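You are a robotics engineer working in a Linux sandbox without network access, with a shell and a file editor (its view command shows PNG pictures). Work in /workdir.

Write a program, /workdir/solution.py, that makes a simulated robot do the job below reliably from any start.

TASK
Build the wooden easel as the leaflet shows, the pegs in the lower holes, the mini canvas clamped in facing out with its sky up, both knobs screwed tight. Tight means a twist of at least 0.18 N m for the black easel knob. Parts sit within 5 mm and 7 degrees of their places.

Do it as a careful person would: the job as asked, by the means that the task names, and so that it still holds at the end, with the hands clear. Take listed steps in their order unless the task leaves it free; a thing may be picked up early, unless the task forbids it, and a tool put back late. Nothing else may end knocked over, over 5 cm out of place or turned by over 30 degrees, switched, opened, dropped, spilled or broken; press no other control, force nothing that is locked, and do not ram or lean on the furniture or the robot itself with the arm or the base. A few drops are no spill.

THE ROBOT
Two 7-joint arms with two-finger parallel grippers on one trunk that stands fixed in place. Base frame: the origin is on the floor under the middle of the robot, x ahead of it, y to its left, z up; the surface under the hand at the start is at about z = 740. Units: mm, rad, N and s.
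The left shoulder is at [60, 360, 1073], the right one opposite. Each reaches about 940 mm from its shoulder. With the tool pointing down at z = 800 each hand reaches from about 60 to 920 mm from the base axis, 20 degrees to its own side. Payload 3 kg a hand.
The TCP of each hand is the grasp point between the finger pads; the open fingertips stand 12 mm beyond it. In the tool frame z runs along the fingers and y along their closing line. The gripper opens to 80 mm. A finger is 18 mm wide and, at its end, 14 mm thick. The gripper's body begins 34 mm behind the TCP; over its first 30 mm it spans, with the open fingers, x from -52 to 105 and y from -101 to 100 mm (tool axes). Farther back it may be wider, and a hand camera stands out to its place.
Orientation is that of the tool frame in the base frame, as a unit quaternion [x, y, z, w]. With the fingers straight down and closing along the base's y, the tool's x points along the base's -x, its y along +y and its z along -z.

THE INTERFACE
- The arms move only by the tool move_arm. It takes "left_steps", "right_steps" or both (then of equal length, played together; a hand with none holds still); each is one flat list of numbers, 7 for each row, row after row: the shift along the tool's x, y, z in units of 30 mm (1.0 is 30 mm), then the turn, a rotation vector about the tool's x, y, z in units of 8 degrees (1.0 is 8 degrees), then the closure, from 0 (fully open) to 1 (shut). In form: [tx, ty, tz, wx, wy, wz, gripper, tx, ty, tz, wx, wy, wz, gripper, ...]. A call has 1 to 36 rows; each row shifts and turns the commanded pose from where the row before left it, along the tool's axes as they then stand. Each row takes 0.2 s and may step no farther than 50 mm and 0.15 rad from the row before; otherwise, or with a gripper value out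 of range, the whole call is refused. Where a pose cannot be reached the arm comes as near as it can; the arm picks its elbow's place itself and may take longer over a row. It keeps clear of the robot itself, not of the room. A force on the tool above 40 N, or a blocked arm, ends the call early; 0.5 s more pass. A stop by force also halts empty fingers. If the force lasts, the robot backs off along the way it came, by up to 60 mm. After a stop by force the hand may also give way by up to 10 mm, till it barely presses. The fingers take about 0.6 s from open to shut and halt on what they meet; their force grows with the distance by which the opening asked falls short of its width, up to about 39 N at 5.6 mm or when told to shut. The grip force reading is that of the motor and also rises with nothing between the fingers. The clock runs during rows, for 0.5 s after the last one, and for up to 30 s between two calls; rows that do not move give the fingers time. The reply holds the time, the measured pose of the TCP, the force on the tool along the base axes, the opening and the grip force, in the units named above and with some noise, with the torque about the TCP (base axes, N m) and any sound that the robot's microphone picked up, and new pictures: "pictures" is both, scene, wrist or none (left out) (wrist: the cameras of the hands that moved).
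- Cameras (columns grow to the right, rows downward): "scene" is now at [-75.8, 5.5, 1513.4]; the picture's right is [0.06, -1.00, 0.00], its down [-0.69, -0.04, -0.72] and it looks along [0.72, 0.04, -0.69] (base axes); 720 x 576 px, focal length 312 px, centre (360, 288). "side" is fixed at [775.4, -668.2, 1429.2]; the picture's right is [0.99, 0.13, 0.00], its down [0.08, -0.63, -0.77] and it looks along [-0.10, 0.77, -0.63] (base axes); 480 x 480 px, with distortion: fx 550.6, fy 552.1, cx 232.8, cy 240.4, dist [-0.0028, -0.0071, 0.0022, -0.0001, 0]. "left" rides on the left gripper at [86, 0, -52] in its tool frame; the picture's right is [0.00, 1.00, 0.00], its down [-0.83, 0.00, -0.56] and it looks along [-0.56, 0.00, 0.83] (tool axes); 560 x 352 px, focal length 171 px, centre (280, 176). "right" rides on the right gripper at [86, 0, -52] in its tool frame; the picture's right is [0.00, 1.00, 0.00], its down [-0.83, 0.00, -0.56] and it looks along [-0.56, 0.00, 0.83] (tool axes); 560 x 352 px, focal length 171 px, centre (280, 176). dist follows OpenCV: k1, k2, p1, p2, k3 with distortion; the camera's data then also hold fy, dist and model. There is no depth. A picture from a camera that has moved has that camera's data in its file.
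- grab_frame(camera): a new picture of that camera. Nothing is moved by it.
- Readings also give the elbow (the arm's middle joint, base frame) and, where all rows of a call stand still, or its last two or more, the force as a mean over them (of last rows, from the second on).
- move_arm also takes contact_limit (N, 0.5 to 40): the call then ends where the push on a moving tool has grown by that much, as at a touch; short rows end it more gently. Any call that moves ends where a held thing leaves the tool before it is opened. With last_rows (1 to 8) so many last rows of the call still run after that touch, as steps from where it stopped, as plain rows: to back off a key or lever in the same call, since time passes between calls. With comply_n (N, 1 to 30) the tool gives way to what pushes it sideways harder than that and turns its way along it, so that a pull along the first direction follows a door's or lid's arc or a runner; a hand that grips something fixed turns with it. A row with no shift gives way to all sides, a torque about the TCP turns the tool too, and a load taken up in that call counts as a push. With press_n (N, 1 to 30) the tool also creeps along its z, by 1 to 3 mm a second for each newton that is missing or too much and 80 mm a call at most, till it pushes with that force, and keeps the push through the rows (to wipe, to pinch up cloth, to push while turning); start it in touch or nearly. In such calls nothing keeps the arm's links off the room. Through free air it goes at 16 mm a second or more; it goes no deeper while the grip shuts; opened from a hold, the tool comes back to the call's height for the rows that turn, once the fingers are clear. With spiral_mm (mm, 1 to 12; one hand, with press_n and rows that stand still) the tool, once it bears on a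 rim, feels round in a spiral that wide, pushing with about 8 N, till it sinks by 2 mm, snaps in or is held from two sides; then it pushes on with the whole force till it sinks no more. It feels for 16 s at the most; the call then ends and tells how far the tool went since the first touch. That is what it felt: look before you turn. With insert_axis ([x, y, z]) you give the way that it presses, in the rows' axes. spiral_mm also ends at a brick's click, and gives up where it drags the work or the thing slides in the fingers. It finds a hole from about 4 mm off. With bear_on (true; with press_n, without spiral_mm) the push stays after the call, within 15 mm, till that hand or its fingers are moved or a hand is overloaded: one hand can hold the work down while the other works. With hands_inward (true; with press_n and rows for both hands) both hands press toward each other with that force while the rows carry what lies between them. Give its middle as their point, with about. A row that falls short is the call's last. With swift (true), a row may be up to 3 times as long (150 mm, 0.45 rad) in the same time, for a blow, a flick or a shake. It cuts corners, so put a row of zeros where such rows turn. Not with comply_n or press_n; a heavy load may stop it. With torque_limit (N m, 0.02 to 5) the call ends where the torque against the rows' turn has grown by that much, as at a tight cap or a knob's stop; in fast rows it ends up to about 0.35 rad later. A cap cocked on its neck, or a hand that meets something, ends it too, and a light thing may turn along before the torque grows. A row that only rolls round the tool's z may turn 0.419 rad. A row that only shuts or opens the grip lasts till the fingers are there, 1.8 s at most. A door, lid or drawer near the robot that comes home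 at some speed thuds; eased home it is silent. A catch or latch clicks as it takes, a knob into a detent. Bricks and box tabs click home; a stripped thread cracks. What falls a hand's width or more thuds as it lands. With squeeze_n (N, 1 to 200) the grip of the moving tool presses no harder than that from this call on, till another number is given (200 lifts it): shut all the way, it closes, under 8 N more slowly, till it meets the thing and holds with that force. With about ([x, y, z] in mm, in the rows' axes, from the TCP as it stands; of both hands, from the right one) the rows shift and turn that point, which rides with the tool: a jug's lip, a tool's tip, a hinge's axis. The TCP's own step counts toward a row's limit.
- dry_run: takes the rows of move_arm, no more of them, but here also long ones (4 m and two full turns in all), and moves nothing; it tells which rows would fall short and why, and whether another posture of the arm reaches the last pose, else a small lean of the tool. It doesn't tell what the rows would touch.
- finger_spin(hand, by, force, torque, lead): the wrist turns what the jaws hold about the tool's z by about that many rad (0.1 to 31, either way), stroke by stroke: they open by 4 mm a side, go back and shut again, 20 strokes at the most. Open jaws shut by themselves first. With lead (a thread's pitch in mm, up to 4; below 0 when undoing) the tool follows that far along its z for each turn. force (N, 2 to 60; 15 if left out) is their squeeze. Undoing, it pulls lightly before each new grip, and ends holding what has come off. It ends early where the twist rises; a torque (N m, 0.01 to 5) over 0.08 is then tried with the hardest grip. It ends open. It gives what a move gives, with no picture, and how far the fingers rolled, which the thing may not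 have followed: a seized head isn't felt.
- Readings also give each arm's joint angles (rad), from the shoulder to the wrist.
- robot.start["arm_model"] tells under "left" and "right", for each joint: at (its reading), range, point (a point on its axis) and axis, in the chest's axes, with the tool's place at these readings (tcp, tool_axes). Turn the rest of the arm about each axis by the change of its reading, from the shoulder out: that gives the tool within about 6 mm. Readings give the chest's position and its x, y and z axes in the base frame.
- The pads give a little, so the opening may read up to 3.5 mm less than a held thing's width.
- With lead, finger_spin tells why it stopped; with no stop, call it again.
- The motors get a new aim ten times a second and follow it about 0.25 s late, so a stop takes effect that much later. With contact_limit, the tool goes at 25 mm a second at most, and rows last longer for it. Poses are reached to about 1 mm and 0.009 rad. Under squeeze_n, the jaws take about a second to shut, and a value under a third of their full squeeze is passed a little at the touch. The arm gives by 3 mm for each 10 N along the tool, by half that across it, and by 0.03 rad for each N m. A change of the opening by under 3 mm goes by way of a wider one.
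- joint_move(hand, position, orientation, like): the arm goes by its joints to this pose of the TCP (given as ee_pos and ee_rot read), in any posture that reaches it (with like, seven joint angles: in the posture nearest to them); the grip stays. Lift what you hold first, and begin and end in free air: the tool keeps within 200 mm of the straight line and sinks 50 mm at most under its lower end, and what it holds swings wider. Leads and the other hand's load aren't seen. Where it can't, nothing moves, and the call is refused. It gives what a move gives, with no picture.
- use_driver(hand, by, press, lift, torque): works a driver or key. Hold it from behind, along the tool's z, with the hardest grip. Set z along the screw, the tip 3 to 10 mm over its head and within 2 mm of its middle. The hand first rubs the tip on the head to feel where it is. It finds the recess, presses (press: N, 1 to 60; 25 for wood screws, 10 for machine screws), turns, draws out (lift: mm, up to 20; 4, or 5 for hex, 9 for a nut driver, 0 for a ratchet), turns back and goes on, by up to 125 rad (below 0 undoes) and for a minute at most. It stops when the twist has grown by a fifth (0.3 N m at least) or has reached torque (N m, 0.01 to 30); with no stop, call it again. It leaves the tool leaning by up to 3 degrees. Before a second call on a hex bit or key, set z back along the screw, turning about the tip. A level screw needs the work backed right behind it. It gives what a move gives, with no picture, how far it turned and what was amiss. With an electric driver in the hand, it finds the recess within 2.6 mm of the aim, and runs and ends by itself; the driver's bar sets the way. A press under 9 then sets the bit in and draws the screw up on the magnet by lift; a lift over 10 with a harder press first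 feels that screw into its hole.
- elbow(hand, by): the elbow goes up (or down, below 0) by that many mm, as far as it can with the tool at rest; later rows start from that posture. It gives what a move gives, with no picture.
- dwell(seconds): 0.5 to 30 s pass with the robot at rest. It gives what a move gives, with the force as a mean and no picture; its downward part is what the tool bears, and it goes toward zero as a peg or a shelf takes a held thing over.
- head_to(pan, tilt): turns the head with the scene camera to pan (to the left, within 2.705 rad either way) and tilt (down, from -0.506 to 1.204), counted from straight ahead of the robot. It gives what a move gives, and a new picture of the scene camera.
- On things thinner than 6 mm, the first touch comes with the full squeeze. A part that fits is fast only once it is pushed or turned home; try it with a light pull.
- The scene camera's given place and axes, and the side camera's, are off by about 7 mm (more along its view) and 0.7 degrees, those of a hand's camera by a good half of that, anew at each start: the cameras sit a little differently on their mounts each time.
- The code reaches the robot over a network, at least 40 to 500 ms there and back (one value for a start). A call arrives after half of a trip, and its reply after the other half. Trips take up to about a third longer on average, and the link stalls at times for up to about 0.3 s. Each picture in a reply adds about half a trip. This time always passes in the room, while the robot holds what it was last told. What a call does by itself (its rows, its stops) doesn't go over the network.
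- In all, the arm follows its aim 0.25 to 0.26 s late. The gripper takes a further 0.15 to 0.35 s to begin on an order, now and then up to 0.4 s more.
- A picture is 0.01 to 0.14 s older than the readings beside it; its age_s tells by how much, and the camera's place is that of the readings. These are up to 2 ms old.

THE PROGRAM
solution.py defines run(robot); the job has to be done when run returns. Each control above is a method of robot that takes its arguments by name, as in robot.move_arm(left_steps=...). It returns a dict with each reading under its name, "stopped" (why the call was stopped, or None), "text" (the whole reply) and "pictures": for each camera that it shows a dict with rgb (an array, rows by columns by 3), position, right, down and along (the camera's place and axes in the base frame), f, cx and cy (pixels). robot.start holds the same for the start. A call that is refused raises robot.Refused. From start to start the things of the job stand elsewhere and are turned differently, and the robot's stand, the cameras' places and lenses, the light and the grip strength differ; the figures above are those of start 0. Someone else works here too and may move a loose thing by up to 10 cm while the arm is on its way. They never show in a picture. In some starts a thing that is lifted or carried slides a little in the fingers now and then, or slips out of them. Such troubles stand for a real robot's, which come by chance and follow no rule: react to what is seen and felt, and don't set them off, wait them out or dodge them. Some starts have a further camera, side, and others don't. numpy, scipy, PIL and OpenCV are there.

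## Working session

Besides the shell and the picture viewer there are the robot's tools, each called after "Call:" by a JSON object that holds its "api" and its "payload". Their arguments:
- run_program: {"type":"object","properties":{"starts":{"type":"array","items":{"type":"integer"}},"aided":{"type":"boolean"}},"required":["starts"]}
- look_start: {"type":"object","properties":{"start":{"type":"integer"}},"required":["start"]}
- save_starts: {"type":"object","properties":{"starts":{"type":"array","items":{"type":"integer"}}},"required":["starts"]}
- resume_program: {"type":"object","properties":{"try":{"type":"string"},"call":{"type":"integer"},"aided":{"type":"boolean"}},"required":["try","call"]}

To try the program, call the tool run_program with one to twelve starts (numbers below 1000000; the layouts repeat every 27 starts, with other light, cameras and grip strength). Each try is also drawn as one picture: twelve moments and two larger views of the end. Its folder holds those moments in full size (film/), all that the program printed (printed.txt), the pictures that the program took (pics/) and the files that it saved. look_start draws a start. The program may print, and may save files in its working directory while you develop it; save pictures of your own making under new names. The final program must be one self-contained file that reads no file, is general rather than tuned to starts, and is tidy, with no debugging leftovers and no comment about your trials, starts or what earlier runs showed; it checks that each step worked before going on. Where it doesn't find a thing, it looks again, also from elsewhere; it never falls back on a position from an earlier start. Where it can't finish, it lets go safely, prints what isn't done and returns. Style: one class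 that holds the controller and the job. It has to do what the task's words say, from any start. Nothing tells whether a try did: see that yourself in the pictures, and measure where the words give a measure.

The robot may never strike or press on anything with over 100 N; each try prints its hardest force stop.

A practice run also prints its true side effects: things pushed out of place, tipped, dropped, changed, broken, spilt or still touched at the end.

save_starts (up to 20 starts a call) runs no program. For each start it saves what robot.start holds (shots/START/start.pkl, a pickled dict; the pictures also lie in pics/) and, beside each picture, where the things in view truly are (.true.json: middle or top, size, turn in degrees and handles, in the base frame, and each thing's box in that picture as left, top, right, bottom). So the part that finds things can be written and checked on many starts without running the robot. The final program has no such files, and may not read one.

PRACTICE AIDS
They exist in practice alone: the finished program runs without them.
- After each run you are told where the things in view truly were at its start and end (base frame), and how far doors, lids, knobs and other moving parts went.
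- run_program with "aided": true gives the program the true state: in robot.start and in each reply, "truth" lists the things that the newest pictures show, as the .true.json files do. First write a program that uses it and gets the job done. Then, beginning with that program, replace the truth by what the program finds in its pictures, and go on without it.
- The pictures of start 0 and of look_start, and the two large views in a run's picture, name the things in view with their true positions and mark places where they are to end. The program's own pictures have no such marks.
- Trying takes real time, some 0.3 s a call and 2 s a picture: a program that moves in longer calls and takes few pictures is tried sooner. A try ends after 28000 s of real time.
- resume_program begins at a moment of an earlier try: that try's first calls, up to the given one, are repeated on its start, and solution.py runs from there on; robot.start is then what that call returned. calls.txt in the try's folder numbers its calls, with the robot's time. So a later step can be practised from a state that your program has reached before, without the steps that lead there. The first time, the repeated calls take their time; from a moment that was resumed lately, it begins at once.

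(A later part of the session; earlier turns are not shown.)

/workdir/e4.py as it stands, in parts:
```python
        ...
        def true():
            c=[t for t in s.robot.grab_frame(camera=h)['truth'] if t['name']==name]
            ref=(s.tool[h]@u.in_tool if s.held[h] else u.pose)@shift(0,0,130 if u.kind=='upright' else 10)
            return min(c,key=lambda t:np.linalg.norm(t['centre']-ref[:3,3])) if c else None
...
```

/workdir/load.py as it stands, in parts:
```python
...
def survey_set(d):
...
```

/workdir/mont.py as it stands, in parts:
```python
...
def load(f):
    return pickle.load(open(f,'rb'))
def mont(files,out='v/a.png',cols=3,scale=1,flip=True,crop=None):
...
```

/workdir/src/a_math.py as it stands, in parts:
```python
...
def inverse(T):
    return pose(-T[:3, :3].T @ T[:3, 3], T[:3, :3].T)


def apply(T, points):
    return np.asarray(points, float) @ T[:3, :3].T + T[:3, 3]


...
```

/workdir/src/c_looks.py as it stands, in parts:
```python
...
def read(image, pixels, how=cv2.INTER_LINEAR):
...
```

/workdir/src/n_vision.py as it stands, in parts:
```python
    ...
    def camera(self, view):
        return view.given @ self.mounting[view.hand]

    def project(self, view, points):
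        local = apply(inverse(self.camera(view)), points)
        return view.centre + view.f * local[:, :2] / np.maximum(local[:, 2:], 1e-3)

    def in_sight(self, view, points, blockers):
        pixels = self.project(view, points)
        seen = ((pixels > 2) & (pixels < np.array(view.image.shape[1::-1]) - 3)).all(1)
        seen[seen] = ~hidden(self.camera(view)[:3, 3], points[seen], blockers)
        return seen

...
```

```bash
cd /workdir && for f in b.sh dev.py load.py fake.py t_fake.py t_vis.py truth.py plotlay.py e_common.py e8.py e10.py e11.py e12.py e14.py mont.py; do echo "#### $f"; cat $f; done
```

```text
#### b.sh
cat src/*.py dev.py "$@" > solution.py
#### dev.py

import pickle
np.set_printoptions(precision=2,suppress=True,linewidth=170)
KIND={'easel base':'base','easel upright':'upright','brush trough':'trough','canvas ledge':'ledge','dark canvas clamp':'clamp','crown rail':'crown','ledge peg':'peg','black easel knob':'knob','mini canvas':'canvas','fittings block':'block','slotted canvas block':'stand'}
def truepose(t):
    k=KIND[t['name']]; T=pose(t['centre'])@turn(Z,t['yaw'])
    if k=='upright' and t['tilt']>45: return T@turn(Y,-90)@shift(0,0,-130)
    T[2,3]=t['foot_top_z'][0]; return T
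class Dev(Easel):
    def world(s,truth):
        s.parts={}; n={}
        for t in truth:
            if t['name'] in KIND:
                k=KIND[t['name']]; n[k]=n.get(k,0)+1
                s.parts[k+(str(n[k]) if k in('upright','peg','knob') else '')]=SimpleNamespace(kind=k,pose=truepose(t))
    def tr(s,cam='scene',names=None):
        o=s.robot.grab_frame(camera=cam)
        for t in o['truth']:
            if names and any(n in t['name'] for n in names): print('   TRUTH',t['name'],t['centre'],t['yaw'],t['tilt'],t['foot_top_z'])
        return o['truth']
    def say(s,h,msg=''):
        o=s.reply; print(msg,h,'t',o['t'],'p',s.tool[h][:3,3],'F',o[h+'_ft_force'],'T',o[h+'_torque'],'w',o[h+'_grip_width'],o[h+'_finger_force'],[l[:70] for l in o['text'].split('\n') if not l.startswith(('left_','right_','chest','head','t:','left joints','right joints','stops so'))])
    def snap(s,c,name):
        o=s.robot.grab_frame(camera=c); d=dict(o['pictures'][c]); d['truth']=o.get('truth'); d['tool']=s.tool.get(c); d['width']=s.width.get(c)
        pickle.dump(d,open(name+'.pkl','wb')); return d
    def pick(s,h,part,g,opening,lift=50):
        G=part.pose@g; s.opening[h]=opening
        s.travel(h,G@shift(0,0,-45),[G]); s.line(h,G,contact_limit=8); s.settle(h,G); s.say(h,'at')
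        s.fingers(h,0); s.say(h,'shut'); part.in_tool=inverse(s.tool[h])@part.pose; s.held[h]=part
        D=inverse(part.in_tool); print('   grip err',(inverse(g)@D)[:3,3]); part.in_tool[1,3]=inverse(g)[1,3]
        s.line(h,moved(G,lift*Z)); s.say(h,'lifted')
    def at(s,h,T): return T@inverse(s.held[h].in_tool)
    def release(s,h,opening,T):
        s.fingers(h,opening); s.held[h].pose=T; s.held[h]=None; s.say(h,'released')
    def travel(s,hand,goal,then=(),step=35):
        try: return super().travel(hand,goal,then,step)
        except Trouble:
            pickle.dump(({k:v for k,v in s.__dict__.items() if k not in('robot','say')},hand,goal,then),open('stuck.pkl','wb')); raise
#### load.py
import sys,glob,time
exec(''.join(open(f).read() for f in sorted(glob.glob('/workdir/src/*.py'))+['/workdir/dev.py','/workdir/fake.py']))
VERBOSE=False
def DEBUG(part,seen):
    if VERBOSE: print('      ',part.kind,part.pose[:3,3],'%.0f'%heading(part.pose),'%.2f %.2f %d'%(seen.colour,seen.edges,seen.count))
def survey_set(d):
    st=pickle.load(open(d+'/start.pkl','rb')); s=Dev(SimpleNamespace(start=st)); views=[]; truth={}
    for h in HANDS:
        o=OTHER[h]; s.tool[o]=shift(430,430*OUTWARD[o],1070)@DOWN; s.joints[o]=solve(s.arm[o],s.tool[o],[0,0,0,2.2,0,1,0])[0][0]
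        for i in range(6):
            v=pickle.load(open(f'{d}/{h}{i}.pkl','rb')); s.tool[h]=v['tool']; views.append(s.view_of(h,v))
            truth.update({(t['name'],tuple(t['centre'])):t for t in v['truth']})
    s.world(list(truth.values())); T=s.parts
    s.parts={n:SimpleNamespace(kind=n.rstrip('12'),pose=None) for n in 'base trough ledge clamp canvas knob1 knob2 block upright1 upright2 crown peg1 peg2'.split()}
    return s,views,T
def err(p,T):
    if p.pose is None: return 'NONE'
    t=min((t for t in T.values() if t.kind==p.kind),key=lambda t:apart(t.pose,p.pose)[0]); c=(0,0,130) if p.kind=='upright' else (0,0,0)
    d=apply(p.pose,c)-apply(t.pose,c); a=apart(t.pose,p.pose)[1]
    return '%.1f,%.1f'%tuple(d[:2])+('z%.0f'%d[2] if abs(d[2])>1 else '')+('' if p.kind in('peg','knob') else '/%.1f'%(min(a,180-a) if p.kind=='crown' else a))
def overlay(s,view,parts=None,k=1):
    im=cv2.resize(view.image[...,::-1].astype(np.uint8),None,fx=k,fy=k,interpolation=cv2.INTER_CUBIC)
    for t in s.traces([view],parts or s.known()):
        for u in s.project(view,apply(t.part.pose,t.points)): cv2.circle(im,tuple(np.round((u+.5)*k-.5).astype(int).tolist()),0,(0,255,0),-1)
    return im
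#### fake.py
import pickle
class Fake:
    """kinematics only"""
    class Refused(Exception): pass
    def __init__(s,L):
        s.start=st=pickle.load(open(f'/workdir/shots/{L}/start.pkl','rb')); e=Easel.__new__(Easel); e.note(st)
        chest=pose(st['chest position'],np.array(st['chest axes']).T)
        s.arm={h:arm_from_model(st['arm_model'][h],chest) for h in HANDS}; s.q=dict(e.joints); s.T=dict(e.tool); s.w=dict(e.width); s.t=0; s.least=9; s.short=0
    def reply(s):
        o=dict(t=s.t,stopped=None,text='')
        for h in HANDS:
            o.update({h+'_ee_pos':s.T[h][:3,3].copy(),h+'_ee_rot':Rotation.from_matrix(s.T[h][:3,:3]).as_quat(),h+'_joint angles':s.q[h],h+'_grip_width':s.w[h],h+'_ft_force':[0,0,0],h+'_torque':[0,0,0],h+'_finger_force':0})
        return o
    def move_arm(s,left_steps=None,right_steps=None,**k):
        for h,rows in(('left',left_steps),('right',right_steps)):
            if rows:
                for r in np.reshape(rows,(-1,7)):
                    assert np.linalg.norm(r[:3])*30<=50 and np.radians(np.linalg.norm(r[3:6])*8)<=0.15,r
                    s.T[h]=s.T[h]@twist(np.r_[r[:3]*30,np.radians(r[3:6]*8)]); q,ok=solve(s.arm[h],s.T[h],s.q[h],12); s.q[h]=q[0]; s.w[h]=80*(1-r[6]); s.t+=.2
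                    s.short+=not ok[0]; s.least=min(s.least,joint_room(s.arm[h],q)[0])
        s.t+=.8; return s.reply()
    def joint_move(s,hand,position,orientation,like=None):
        s.T[hand]=pose(position,Rotation.from_quat(orientation).as_matrix()); s.q[hand]=solve(s.arm[hand],s.T[hand],like)[0][0]; s.t+=3; return s.reply()
#### t_fake.py
import sys,time
exec(''.join(open(f).read() for f in('src/a_math.py','src/b_parts.py','src/m_motion.py','dev.py','fake.py','e14.py')))
t=time.time(); r=Fake(0); run(r); print(r.short,r.least,time.time()-t)
#### t_vis.py
exec(open('load.py').read())
for d in sorted(glob.glob('runs/027_*')):
    if sys.argv[1:] and d[-2:] not in sys.argv[1:]: continue
    VERBOSE='v' in sys.argv
    t=time.time(); s,views,T=survey_set(d); M={}; s.map_table(views)
    for n,p in s.parts.items():
        M[n]=s.search(views,p)
        if n=='base':
            s.calibrate(views,2); M[n]=s.search(views,p); s.calibrate(views,0)
    s.calibrate(views,0)
    print(d[-2:],'%.0fs'%(time.time()-t),*[np.r_[s.mounting[h][:3,3],np.degrees(rotvec(s.mounting[h][:3,:3]))].round(1) for h in HANDS])
    print('  ',' '.join('%s %.2f %s'%(n[:2]+n[-1],M[n],err(p,T)) for n,p in s.parts.items()))
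#### truth.py
import json,glob
def things(s):
    th={}
    for f in glob.glob(f'/workdir/shots/{s}/pics/*.true.json'):
        for t in json.load(open(f))['things']:
            th[(t['name'],tuple(t['centre']))]=t
    return [th[k] for k in sorted(th)]
#### plotlay.py
import sys
from truth import things
exec(''.join(open(f).read() for f in('src/a_math.py','src/b_parts.py','src/m_motion.py','dev.py')))
COL=dict(base=(90,170,220),upright=(60,120,200),trough=(160,140,20),ledge=(40,140,230),clamp=(30,50,110),crown=(80,150,150),peg=(0,0,255),knob=(0,0,0),canvas=(200,60,200),block=(140,200,220),stand=(120,200,120))
def draw(parts,title,k=0.45,extra=()):
    im=np.full((int(620*k),int(1300*k),3),255,np.uint8)
    px=lambda p:np.c_[(750-p[:,1])*k,(1060-p[:,0])*k].astype(np.int32)
    cv2.polylines(im,[px(np.array([[510,750],[510,-550]]))],False,(0,0,0))
    for h in(1,-1): cv2.circle(im,tuple(int(v) for v in px(np.array([[60,360*h]]))[0]),int(800*k),(200,200,200))
    def bx(M,h,c):
        pts=apply(M,np.array(list(itertools.product((1,-1),repeat=3)))*h); cv2.polylines(im,[cv2.convexHull(px(pts))],True,c,1)
    for p in parts.values():
        for M,h in placed(p.pose,SOLIDS[p.kind]): bx(M,h,COL[p.kind])
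    for M,h in extra: bx(M,h,(128,128,128))
    cv2.putText(im,title,(4,14),0,0.5,(0,0,0)); cv2.rectangle(im,(0,0),im.shape[1::-1],(0,0,0)); return im
if __name__=='__main__':
    ims=[]
    for L in map(int,sys.argv[1:]):
        s=Dev.__new__(Dev); s.world(things(L)); ims.append(draw(s.parts,str(L)))
    while len(ims)%3: ims.append(ims[0]*0)
    cv2.imwrite('v/lay.png',np.vstack([np.hstack(ims[i:i+3]) for i in range(0,len(ims),3)]))
#### e_common.py
def Grip(p,opening,cost=0,lift=50): return SimpleNamespace(pose=p,opening=opening,cost=cost,lift=lift)
def peg_grips(): return [Grip(turn(Z,a)@shift(0,0,42)@DOWN@turn(Y,t),26,abs(t),40) for a in range(0,360,15) for t in(0,-15,15,-30,30,45)]
def setup(robot,done):
    s=Dev(robot); tr=s.tr('scene')+s.tr('right')+s.tr('left')
    tr=list({(t['name'],tuple(t['centre'])):t for t in tr}.values()); s.world(tr); P=s.parts
    R=P['base'].pose@RAIL
    P['upright1']=SimpleNamespace(kind='upright',pose=R@shift(60,0,-30)); P['upright2']=SimpleNamespace(kind='upright',pose=R@shift(-60,0,-30))
    P['trough']=SimpleNamespace(kind='trough',pose=R@shift(0,-16,0))
    for k,T in done.items(): P[k]=SimpleNamespace(kind=k.rstrip('12'),pose=R@T)
    return s,P,R
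#### e8.py
def Grip(p,opening,cost=0,lift=50): return SimpleNamespace(pose=p,opening=opening,cost=cost,lift=lift)
def peg_grips(): return [Grip(turn(Z,a)@shift(0,0,42)@DOWN@turn(Y,t),26,abs(t),40) for a in range(0,360,15) for t in(0,-15,15,-30,30,45)]
def run(robot):
    s=Dev(robot); tr=s.tr('scene')+s.tr('right')+s.tr('left')
    tr=list({(t['name'],tuple(t['centre'])):t for t in tr}.values()); s.world(tr); P=s.parts
    P['upright1']=SimpleNamespace(kind='upright',pose=pose((679,601,748))@turn(Y,-90)@shift(0,0,-130))
    P['upright2']=SimpleNamespace(kind='upright',pose=pose((680,539,748))@turn(Y,-90)@shift(0,0,-130))
    b=P['base']; B=b.pose; say=s.say; s.say=lambda *a:None
    s.rest('left'); print(list(P))
    for n,at,t in(('peg1',(550,-330),0),('peg2',(550,-400),30)):
        p=P[n]; p.pose[:3,:3]=np.eye(3)
        ways=[[pose((*at,800))@turn(Z,a),pose((*at,740))@turn(Z,a)] for a in range(0,360,30)]
        h,g,way=s.choose(p,[g for g in peg_grips() if g.cost>=t],ways,['right']); S=way[-1]
        s.pick(h,p,g.pose,26,40); s.travel(h,s.at(h,way[0]),[s.at(h,S)],step=25)
        s.line(h,s.at(h,S@shift(0,0,5))); s.settle(h,s.at(h,S@shift(0,0,5))); s.line(h,s.at(h,S@shift(0,0,-3)),step=1,contact_limit=1.5); say(h,str((s.tool[h]@p.in_tool)[:3,3]))
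        s.release(h,26,S); s.line(h,s.aim[h]@shift(0,0,-50)); s.tr('right',['peg'])
    s.rest('right'); h='left'
    def base(cam='left'):
        b.pose=truepose([t for t in s.tr(cam) if t['name']=='easel base'][0]); return b.pose
    for n,x in(('upright2',60),('upright1',-60)):
        u=P[n]; g=shift(0,0,112)@turn(Y,-90)@shift(0,0,-8)@turn(Z,180)@turn(Y,28)
        s.pick(h,u,g,30)
        S=b.pose@RAIL@shift(x,0,0)@turn(Z,180)
        G=s.at(h,S@shift(0,0,20)); s.travel(h,G,[s.at(h,S@shift(0,0,-30))],step=25)
        def cornered(p,a): return S@pose(p)@turn((-1,1,0),a)@shift(-8,-8,0)
        corner=lambda:apply(inverse(S)@s.tool[h]@u.in_tool,(8,8,0)); A=12
        s.line(h,s.at(h,cornered((4.5,4.5,3),A)))
        s.line(h,s.at(h,cornered((4.5,4.5,-4),A)),step=2,contact_limit=2); a=corner()
        s.line(h,s.at(h,cornered((10,10,a[2]-0.5),A)),step=2)
        s.line(h,s.at(h,cornered((10,10,-6),A)),step=2,contact_limit=3); b2=corner()
        s.line(h,s.at(h,cornered((b2[0],b2[1],b2[2]-1.5),0)),step=3,degrees=2); c=corner()
        s.line(h,s.at(h,cornered((8.3,8.3,-36),0)),step=3,contact_limit=12); d=corner(); print(n,a,b2,c,d)
        s.release(h,30,S@shift(0,0,-30)); s.line(h,s.aim[h]@shift(0,0,-60)); base()
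    R=b.pose@RAIL
    for n,x in(('upright2',60),('upright1',-60)): P[n].pose=R@shift(x,0,-30)
    u=P['trough']; g=shift(0,-31.2,17.5)@DOWN
    g=min((g,g@turn(Z,180)),key=lambda g:-(u.pose@g)[1,0]); s.pick(h,u,g,17)
    S=R@shift(0,-16,0); G=s.at(h,S@shift(0,0,250)); s.travel(h,G,[s.at(h,S)],step=25)
    s.line(h,s.at(h,S@shift(0,0,-3)),step=5,contact_limit=6); say(h,str((inverse(S)@s.tool[h]@u.in_tool)[:3,3]))
    s.release(h,17,S); s.line(h,s.aim[h]@shift(0,0,-250),step=25); s.tr('left',['trough','base'])
    s.rest('left')
#### e10.py
def run(robot):
    s,P,R=setup(robot,{}); say=s.say
    P['peg1']=SimpleNamespace(kind='peg',pose=pose((550.3,-330.6,740))); P['peg2']=SimpleNamespace(kind='peg',pose=pose((550.1,-400.3,740)))
    s.say=lambda *a:None
    for n,x in(('peg1',-60),('peg2',60)):
        p=P[n]; S=R@shift(x,20,32)@turn(X,90)
        ways=[[S@turn(Z,a)@shift(0,0,50),S@turn(Z,a)] for a in range(0,360,15)]
        h,g,way=s.choose(p,peg_grips(),ways,['right']); S=way[-1]
        s.pick(h,p,g.pose,26,40)
        s.travel(h,s.at(h,way[0]),[s.at(h,S)],step=25)
        H=R@shift(x,-8,32)
        tip=lambda:(inverse(H)@s.tool[h]@p.in_tool)[:3,3]
        def at(dx,dz,d): return s.at(h,pose(apply(H,(dx,d,dz)),S[:3,:3]))
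        for dx,dz in [(0,0)]+[(1.5*np.cos(a),1.5*np.sin(a)) for a in np.arange(6)*np.pi/3]:
            s.line(h,at(dx,dz,-3)); s.settle(h,at(dx,dz,-3),0.4); a=tip()
            s.line(h,s.aim[h]@shift(0,0,10),step=1,contact_limit=3); print(dx,dz,a,tip(),s.force[h])
            if tip()[1]>4: break
            s.line(h,s.aim[h]@shift(0,0,-tip()[1]-3),step=3)
        for k in range(3):
            s.line(h,s.aim[h]@shift(0,0,31-tip()[1]),step=1.5,contact_limit=3+k); say(h,str(tip()))
            if tip()[1]>27.3: break
        if x==60:
            s.line(h,s.aim[h]@shift(0,0,-6),step=1,contact_limit=2.5); say(h,'pull'+str(tip()))
            s.line(h,s.aim[h]@shift(0,0,31-tip()[1]),step=1.5,contact_limit=3); say(h,str(tip()))
        s.release(h,26,S); s.line(h,s.aim[h]@shift(0,0,-50)); s.snap(h,n+'out'); s.tr('right',['base','peg'])
    s.rest('right'); h='left'; print('MARK pegs')
    u=P['ledge']; S=R@shift(0,-9.5,39)
    gs=[Grip(shift(0,-22.5,29)@DOWN@turn(Z,a),18) for a in(0,180)]
    h,g,way=s.choose(u,gs,[[S@shift(0,0,211),S]],['left'])
    s.pick(h,u,g.pose,18); s.travel(h,s.at(h,way[0]),[s.at(h,S)],step=25); s.snap(h,'ledge_above')
    s.line(h,s.at(h,S@shift(0,0,-3)),step=5,contact_limit=6); say(h,str((inverse(S)@s.tool[h]@u.in_tool)[:3,3]))
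    s.release(h,18,S); s.line(h,s.aim[h]@shift(0,0,-220),step=25); s.tr('left',['ledge','base']); s.rest('left'); print('MARK ledge')
    u=P['canvas']; S=R@shift(0,-18,55)
    gs=[Grip(shift(0,0,127-6)@DOWN@turn(Z,a)@turn(Y,t),36,abs(t)) for a in(0,180) for t in (0,20,-20)]
    h,g,way=s.choose(u,gs,[[S@shift(0,-15,40),S@shift(0,0,15),S]],['right']); print(g.cost)
    s.say=say; s.pick(h,u,g.pose,36); s.travel(h,s.at(h,way[0]),[s.at(h,S)],step=25); s.snap(h,'canvas_above')
    s.line(h,s.at(h,way[1])); s.line(h,s.at(h,S@shift(0,0,-3)),step=2,contact_limit=4); say(h,str((inverse(S)@s.tool[h]@u.in_tool)[:3,3]))
    s.release(h,30,S); s.line(h,s.aim[h]@shift(0,0,-100),step=25); s.tr('right',['canvas','base']); s.rest('right')
#### e11.py
def run(robot):
    s,P,R=setup(robot,{'peg1':shift(60,20,32)@turn(X,90),'peg2':shift(-60,20,32)@turn(X,90),'ledge':shift(0,-9.5,39),'canvas':shift(0,-18,55)}); say=s.say
    s.say=lambda *a:None
    rel=lambda:str((inverse(S)@s.tool[h]@u.in_tool)[:3,3])
    u=P['clamp']; S=R@shift(0,-9.5,175)
    gs=[Grip(shift(0,0,19)@DOWN@turn(Z,a),66) for a in(0,180)]
    h,g,way=s.choose(u,gs,[[S@shift(0,0,70),S]],['left'])
    s.pick(h,u,g.pose,66); s.travel(h,s.at(h,way[0]),[s.at(h,S)],step=25); s.snap(h,'clamp_above')
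    s.line(h,s.at(h,S@shift(0,0,-4)),step=3,contact_limit=6); say(h,rel())
    s.release(h,66,S); s.line(h,s.aim[h]@shift(0,0,-80),step=25); s.tr('left',['clamp','canvas','upright','base']); s.snap(h,'clamp_in'); print('MARK clamp')
    u=P['crown']; S=R@shift(0,0,206)
    gs=[Grip(shift(x,0,12*np.cos(np.radians(t))+9*abs(np.sin(np.radians(t)))+1.2)@DOWN@turn(Z,a)@turn(Y,t),40,abs(t)+abs(x)) for a in(0,180) for t in(0,20,-20,35,-35) for x in(0,25,-25)]
    ways=[[S@turn(Z,a)@shift(0,0,40),S@turn(Z,a)] for a in(0,180)]
    h,g,way=s.choose(u,gs,ways,['left']); S=way[-1]; print(g.cost,g.pose)
    s.pick(h,u,g.pose,40); s.travel(h,s.at(h,way[0]),[s.at(h,S)],step=25); s.snap(h,'crown_above'); print('MARK crown')
    s.tr('left',['crown','upright'])
    for dx,dy in [(0,0),(0,1.2),(0,-1.2),(1.2,0),(-1.2,0),(0,2.4),(0,-2.4),(0,3.6),(0,-3.6)]:
        G=s.at(h,S@shift(dx,dy,27)); s.line(h,G); s.settle(h,G,0.4); a=rel()
        s.line(h,s.aim[h]@inverse(s.at(h,S))@s.at(h,S@shift(0,0,-10)),step=1,contact_limit=3); print(dx,dy,a,rel(),s.force[h])
        if (inverse(S)@s.tool[h]@u.in_tool)[2,3]<20: break
    s.line(h,s.at(h,S@shift(dx,dy,-3)),step=2,contact_limit=6); say(h,rel())
    s.release(h,40,S); s.line(h,s.aim[h]@shift(0,0,-60),step=25); s.tr('left',['crown','upright','base']); s.snap(h,'crown_in'); s.rest('left')
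#### e12.py
DONE={'peg1':shift(60,20,32)@turn(X,90),'peg2':shift(-60,20,32)@turn(X,90),'ledge':shift(0,-9.5,39),'canvas':shift(0,-18,55),'clamp':shift(0,-9.5,175),'crown':shift(0,0,206)}
def run(robot):
    s,P,R=setup(robot,DONE); say=s.say
    s.say=lambda *a:None
    rel=lambda:str((inverse(S)@s.tool[h]@u.in_tool)[:3,3])
    u=P['knob1']; S=R@shift(60,0,218)
    gs=[Grip(turn(Z,a)@shift(0,0,16)@DOWN,40) for a in range(0,360,45)]
    h,g,way=s.choose(u,gs,[[S@turn(Z,a)@shift(0,0,35),S@turn(Z,a)] for a in range(0,360,30)],['right']); S=way[-1]
    s.say=say;s.pick(h,u,g.pose,40); s.travel(h,s.at(h,way[0]),[s.at(h,S)],step=25); s.snap(h,'knob_above'); print(s.joints[h])
    G=s.at(h,S@shift(0,0,15)); s.line(h,G); s.settle(h,G,0.4); print('MARK')
    s.line(h,s.aim[h]@shift(0,0,16),step=1,contact_limit=3); say(h,rel())
    for i in range(3):
        o=s.note(robot.finger_spin(hand=h,by=12,force=15,torque=0.25,lead=1.0)); print(o['text'].split('\n')[0], [k for k in o if not k.startswith(('left','right'))]); say(h,rel()); s.tr('right',['knob','base'])
#### e14.py
STATIONS={'left':[(520,380,320,0,0),(520,80,320,0,10),(680,130,290,-90,34),(850,130,300,180,30),(860,400,300,180,30),(660,540,300,-90,20)],
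          'right':[(520,-330,320,0,0),(520,-60,320,0,10),(680,-120,290,90,34),(850,-130,300,180,30),(870,-380,300,180,30),(640,-400,300,90,25)]}
def station(s,x,y,z,az,tilt): return shift(x,y,s.table+z)@turn(Z,az)@DOWN@turn(Y,tilt)@shift(-86,0,52)
def run(robot):
    s=Dev(robot); s.room=[box((500,-900,740),(1100,900,900)),box((1000,-900,740),(1200,900,1050))]
    s.rest('right')
    for h in HANDS:
        for i,st in enumerate(STATIONS[h]):
            try: s.travel(h,station(s,*st))
            except Trouble as e: print(h,i,e); continue
            if hasattr(robot,'grab_frame'): s.snap(h,'%s%d'%(h,i))
            else: print(h,i,s.joints[h],s.reply['t'])
        s.rest(h)
    if hasattr(robot,'grab_frame'): pickle.dump({k:v for k,v in robot.start.items() if k!='truth'},open('start.pkl','wb'))
#### mont.py
import pickle,cv2,numpy as np,sys,glob
def load(f):
    return pickle.load(open(f,'rb'))
def mont(files,out='v/a.png',cols=3,scale=1,flip=True,crop=None):
    ims=[]
    for f in files:
        im=load(f)['rgb'] if f.endswith('.pkl') else cv2.imread(f)[...,::-1]
        if flip: im=im[::-1,::-1]
        if crop: im=im[crop[1]:crop[3],crop[0]:crop[2]]
        im=cv2.resize(np.ascontiguousarray(im),None,fx=scale,fy=scale,interpolation=cv2.INTER_CUBIC)
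        cv2.putText(im,f.split('/')[-1][:-4],(4,14),0,0.5,(255,255,0),1); ims.append(im)
    H=max(i.shape[0] for i in ims); W=max(i.shape[1] for i in ims)
    ims=[cv2.copyMakeBorder(i,0,H-i.shape[0],0,W-i.shape[1],0) for i in ims]
    while len(ims)%cols: ims.append(ims[0]*0)
    cv2.imwrite(out,np.vstack([np.hstack(ims[i:i+cols]) for i in range(0,len(ims),cols)])[...,::-1])
```

```bash
cd /workdir && ls runs | tail -40; ls shots | head -40; ls runs/027_start36; python -c "
import json;print(json.dumps(json.load(open('shots/0/pics/000_scene.true.json')))[:3000])" 2>/dev/null || ls shots/0 shots/0/*
```

```text
003_start0
004_start0
005_start12
006_start15
007_start5
008_start0
009_start0
010_start0
011_start5
012_start0
013_start27
013_start28
013_start29
013_start30
013_start31
013_start32
013_start33
013_start34
014_start0
015_start0
016_start0
017_start0
018_start0
019_start0
020_start0
021_start0
022_start0
023_start0
024_start0
025_start0
026_start0
027_start36
027_start39
027_start41
027_start44
027_start49
027_start50
027_start55
027_start56
027_start61
0
1
10
11
12
13
14
15
16
17
18
19
2
20
21
22
23
24
25
26
3
4
5
6
7
8
9
calls.txt
film
film.png
left0.pkl
left1.pkl
left2.pkl
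left3.pkl
left4.pkl
left5.pkl
pics
printed.txt
right0.pkl
right1.pkl
right2.pkl
right3.pkl
right4.pkl
right5.pkl
solution.py
start.pkl
{"time_s": 0.0, "things": [{"name": "easel base", "centre": [800.0, 64.0, 770.0], "size": [240.0, 160.0, 60.0], "yaw": -90.0, "tilt": 0, "foot_top_z": [740.0, 800.0], "box": [323, 254, 391, 288]}, {"name": "easel upright", "centre": [559.0, 66.0, 748.0], "size": [16.0, 16.0, 260.0], "yaw": 87.0, "tilt": 90, "foot_top_z": [740.0, 756.0], "box": [311, 314, 394, 328]}, {"name": "ledge peg", "centre": [731.0, -98.0, 764.0], "size": [14.0, 14.0, 48.0], "yaw": -132.0, "tilt": 0, "foot_top_z": [740.0, 788.0], "box": [402, 276, 406, 288]}, {"name": "easel upright", "centre": [676.0, 37.0, 748.0], "size": [16.0, 16.0, 260.0], "yaw": 91.0, "tilt": 90, "foot_top_z": [740.0, 756.0], "box": [325, 290, 402, 299]}, {"name": "ledge peg", "centre": [798.0, -120.0, 764.0], "size": [14.0, 14.0, 48.0], "yaw": -162.0, "tilt": 0, "foot_top_z": [740.0, 788.0], "box": [407, 264, 411, 275]}, {"name": "brush trough", "centre": [586.0, 340.0, 747.0], "size": [200.0, 68.0, 14.0], "yaw": -89.0, "tilt": 0, "foot_top_z": [740.0, 754.0], "box": [235, 300, 302, 321]}, {"name": "canvas ledge", "centre": [671.0, 336.0, 751.0], "size": [220.0, 53.0, 23.0], "yaw": -90.0, "tilt": 0, "foot_top_z": [740.0, 763.0], "box": [242, 283, 310, 300]}, {"name": "dark canvas clamp", "centre": [750.0, 328.0, 751.0], "size": [164.0, 53.0, 23.0], "yaw": 83.0, "tilt": 0, "foot_top_z": [740.0, 763.0], "box": [260, 266, 309, 284]}, {"name": "crown rail", "centre": [908.0, 277.0, 746.0], "size": [170.0, 24.0, 12.0], "yaw": -53.0, "tilt": 0, "foot_top_z": [740.0, 752.0], "box": [286, 242, 327, 261]}, {"name": "mini canvas", "centre": [755.0, -250.0, 815.0], "size": [178.0, 16.0, 127.0], "yaw": -110.0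, "tilt": 0, "foot_top_z": [752.0, 879.0], "box": [421, 247, 482, 291]}, {"name": "black easel knob", "centre": [612.0, -234.0, 782.0], "size": [28.0, 28.0, 20.0], "yaw": -64.0, "tilt": 0, "foot_top_z": [772.0, 792.0], "box": [444, 301, 454, 310]}, {"name": "black easel knob", "centre": [633.0, -277.0, 782.0], "size": [28.0, 28.0, 20.0], "yaw": -64.0, "tilt": 0, "foot_top_z": [772.0, 792.0], "box": [457, 297, 466, 306]}, {"name": "fittings block", "centre": [604.0, -216.0, 760.0], "size": [180.0, 40.0, 40.0], "yaw": -64.0, "tilt": 0, "foot_top_z": [740.0, 780.0], "box": [413, 300, 470, 329]}, {"name": "slotted canvas block", "centre": [755.0, -250.0, 757.0], "size": [120.0, 80.0, 34.0], "yaw": -110.0, "tilt": 0, "foot_top_z": [740.0, 774.0], "box": [426, 275, 464, 297]}, {"name": "black canvas cradle", "centre": [632.0, -467.0, 748.0], "size": [32.0, 136.0, 16.0], "yaw": -90.0, "tilt": 0, "foot_top_z": [740.0, 756.0], "box": [507, 296, 531, 331]}, {"name": "black canvas cradle", "centre": [632.0, -537.0, 748.0], "size": [32.0, 136.0, 16.0], "yaw": -90.0, "tilt": 0, "foot_top_z": [740.0, 756.0], "box": [528, 297, 554, 332]}]}
```

View /workdir/start0/pics/000_scene.png

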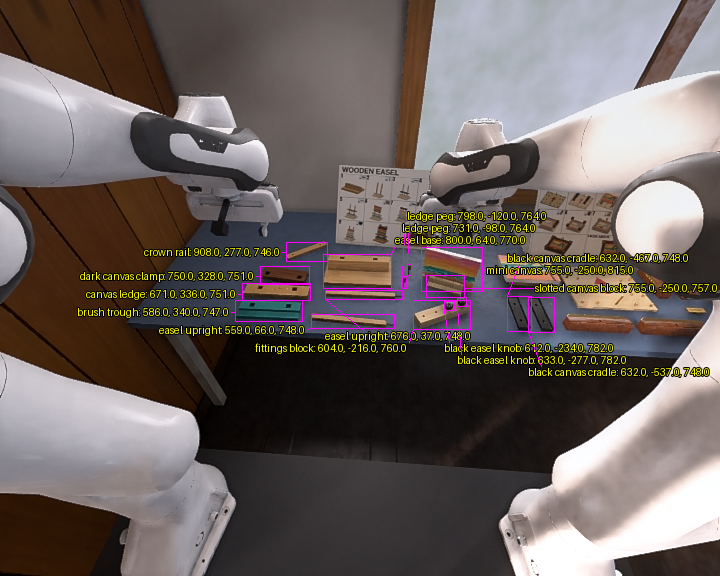

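```bash
cd /workdir && python plotlay.py 0 1 2 3 4 5 6 7 8 9 10 11 12 13 14 && cp v/lay.png v/lay1.png && python plotlay.py 15 16 17 18 19 20 21 22 23 24 25 26 && python -c "
from mont import *
mont(['runs/027_start61/%s%d.pkl'%(h,i) for h in('left','right') for i in range(6)],flip=False)"
```

```text
(no output)
```

View /workdir/v/lay1.png

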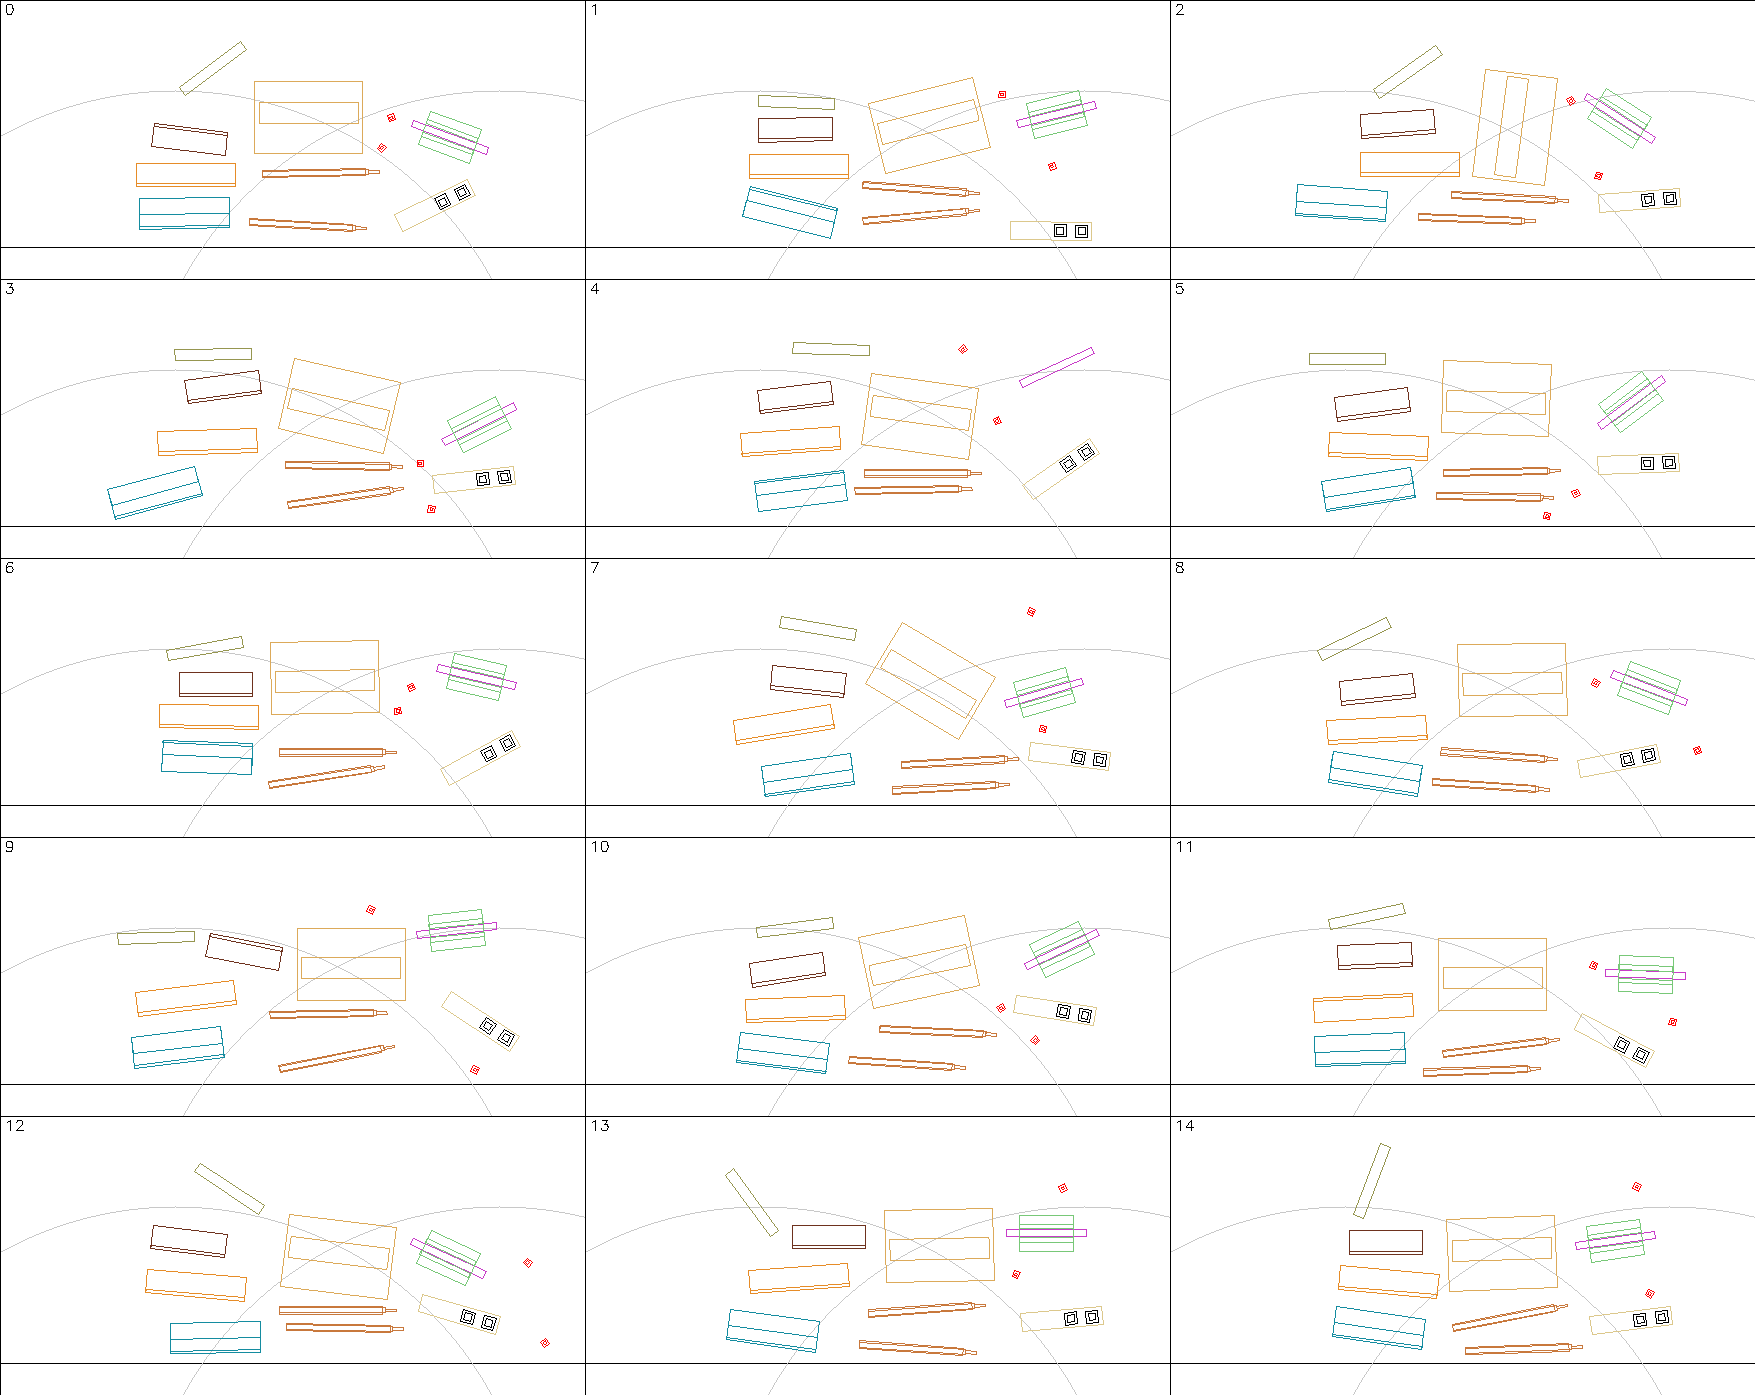

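View /workdir/v/lay.png

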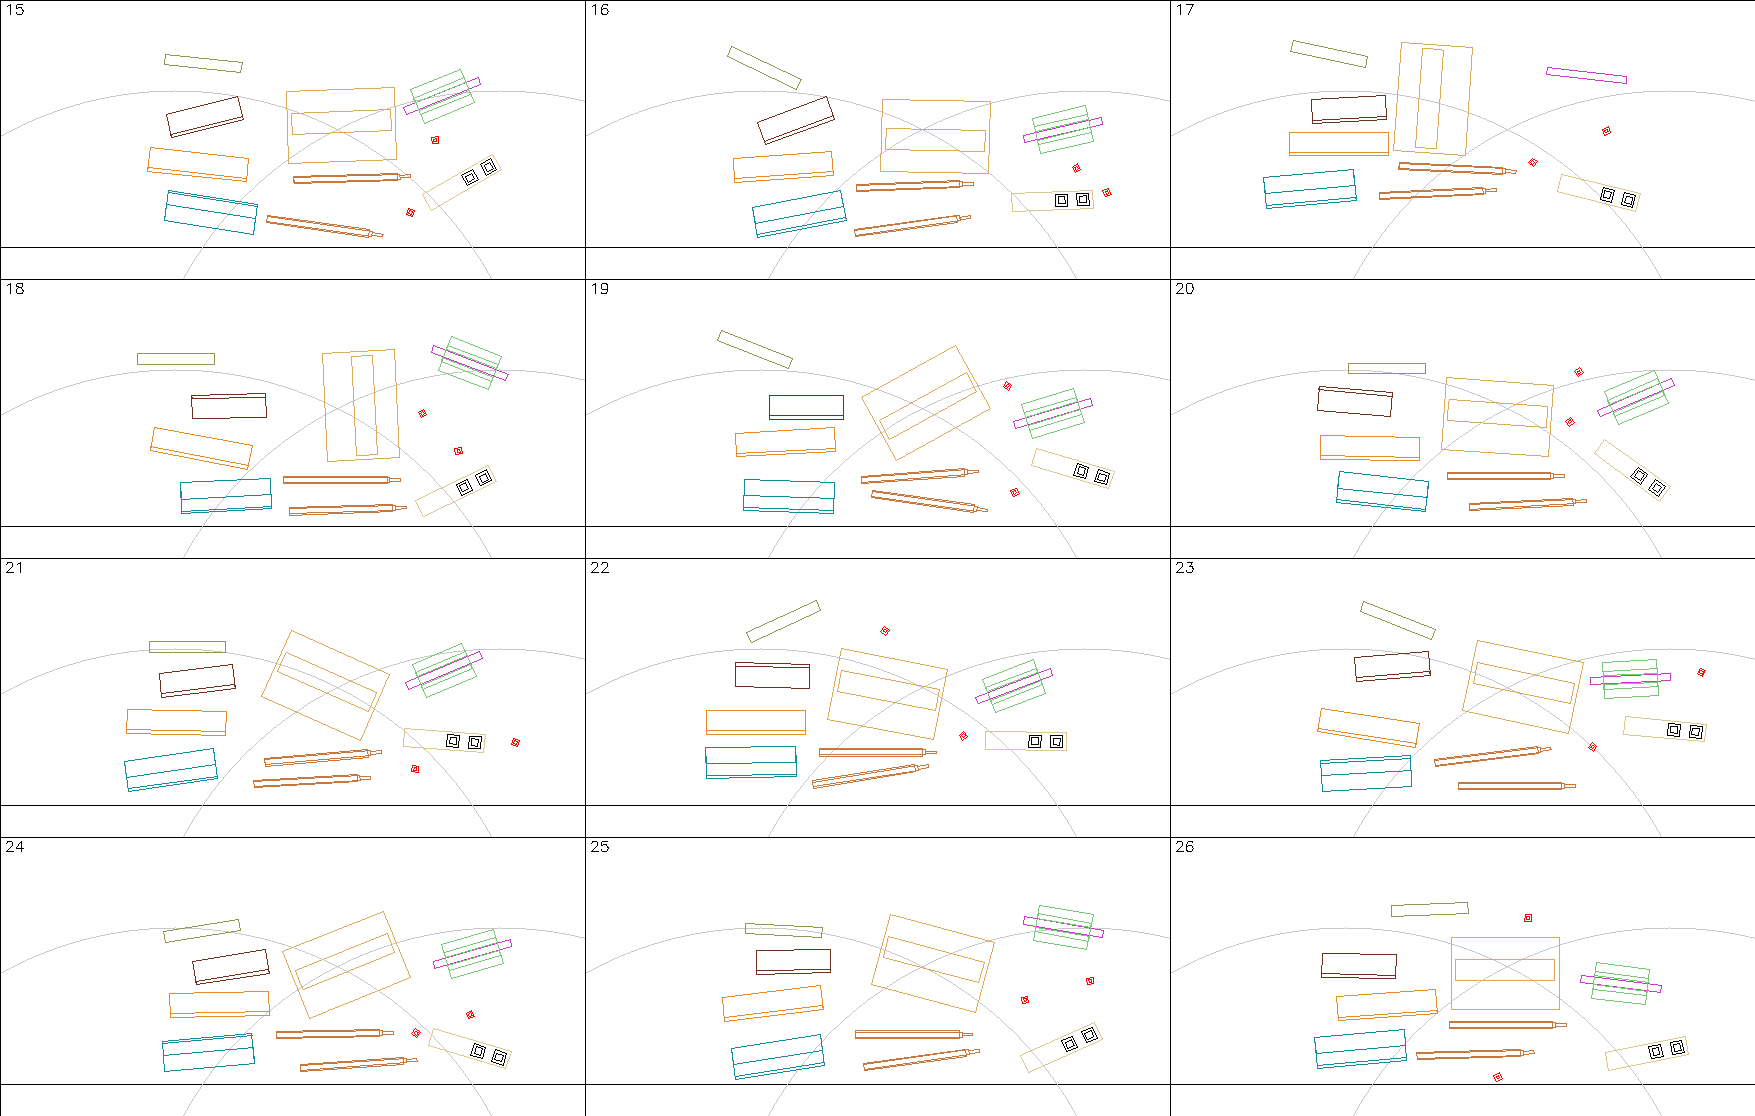

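View /workdir/v/a.png

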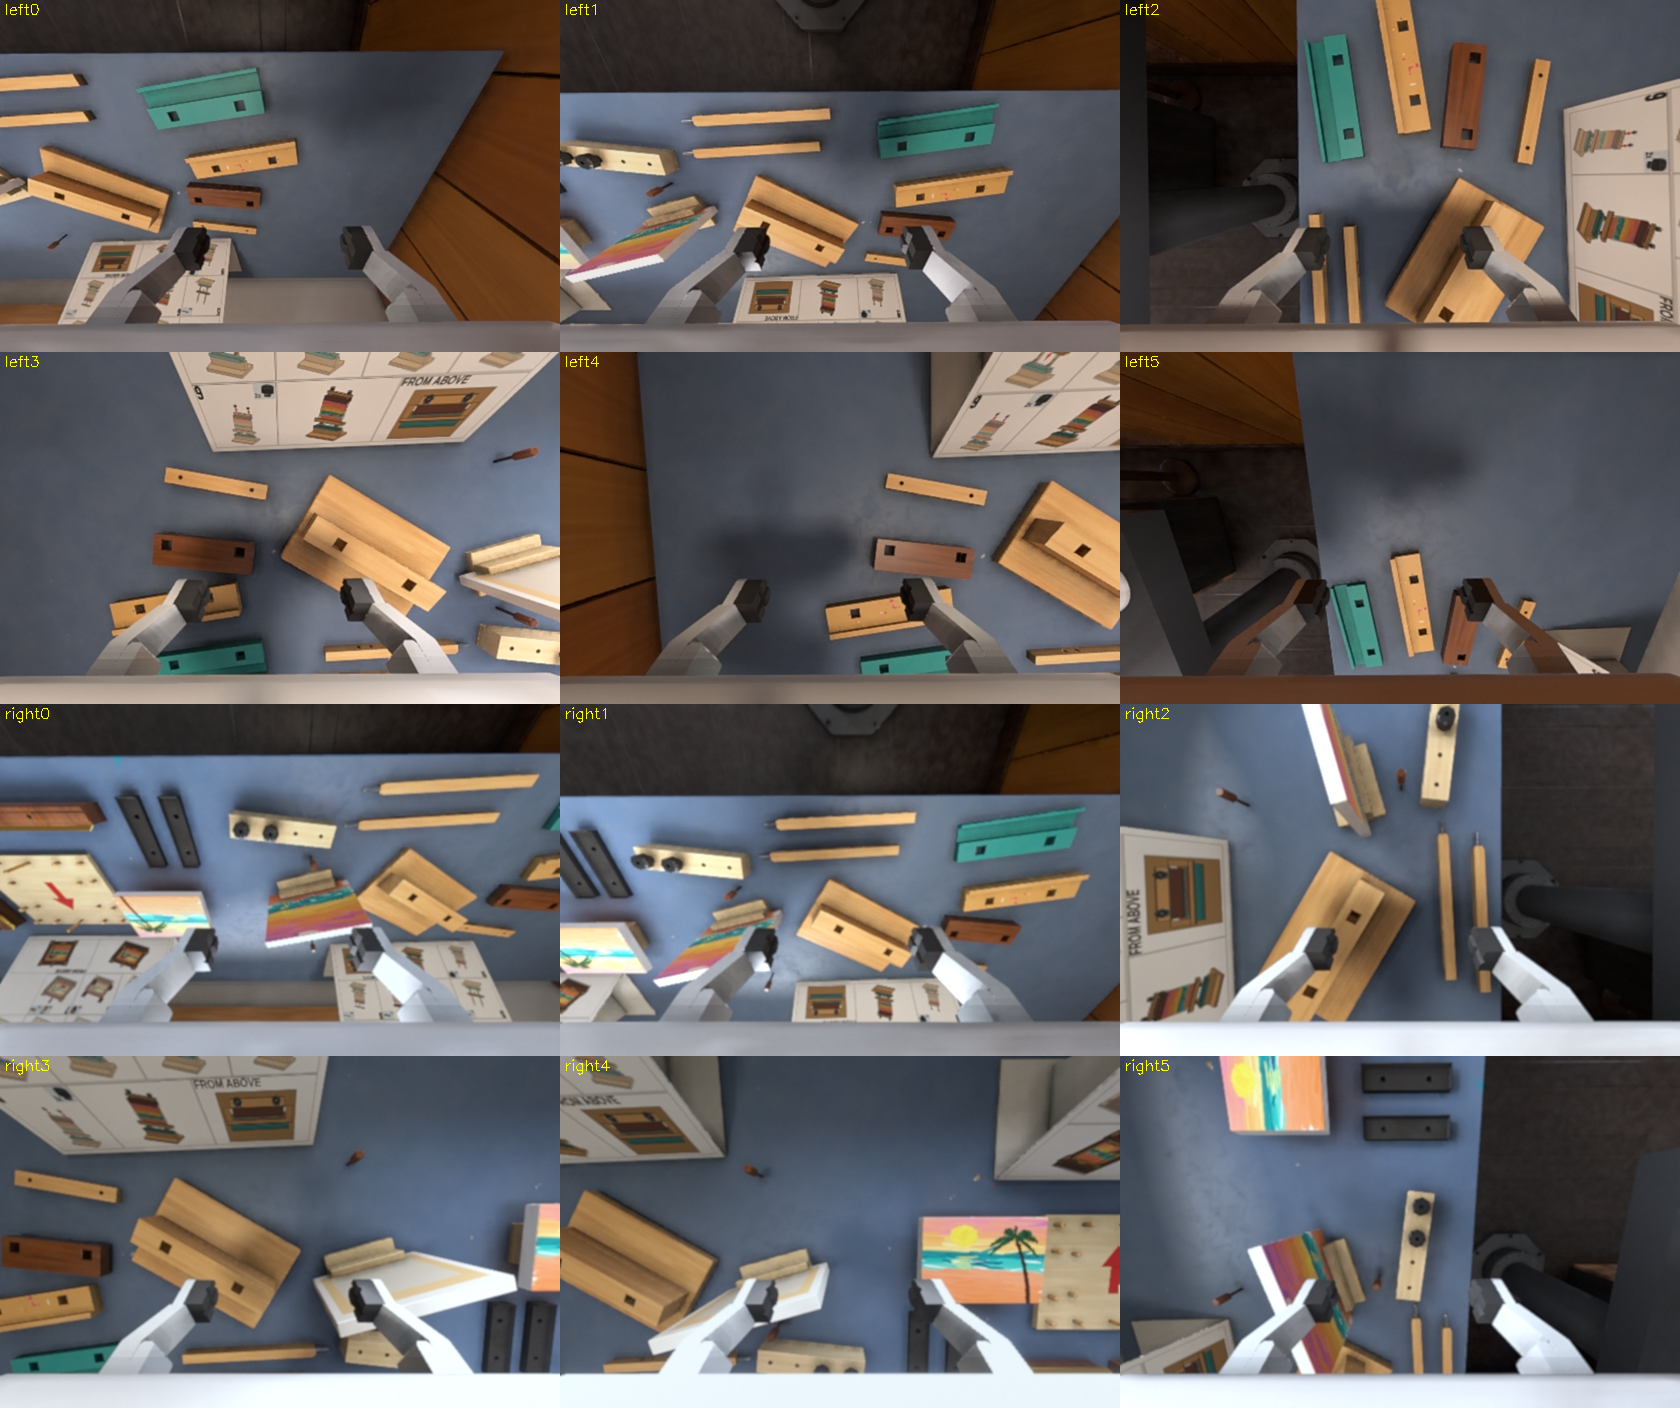

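```bash
cd /workdir && cat > t_can.py <<'EOF'
exec(open('load.py').read())
rows=[]
for d in sorted(glob.glob('runs/027_*'))[:6]:
    s,views,T=survey_set(d); s.parts=T; c=T['canvas']; row=[]
    for side in(-1,1):
        xs,zs=np.meshgrid(np.linspace(-89,89,178),np.linspace(127,0,127))
        pts=apply(c.pose,np.c_[-side*xs.ravel(),side*8+0*xs.ravel(),zs.ravel()])
        def q(v):
            e=apply(inverse(c.pose),s.camera(v)[:3,3])-(0,0,63); return side*e[1]/np.linalg.norm(e)**3*s.in_sight(v,pts[::97],v.arms).mean()
        for v in sorted(views,key=q)[::-1][:3]:
            row.append(read(v.image,s.project(v,pts).reshape(127,178,2)))
    rows.append(np.hstack(row))
cv2.imwrite('v/a.png',np.vstack(rows)[...,::-1].astype(np.uint8))
EOF
python t_can.py
```

```text
(no output)
```

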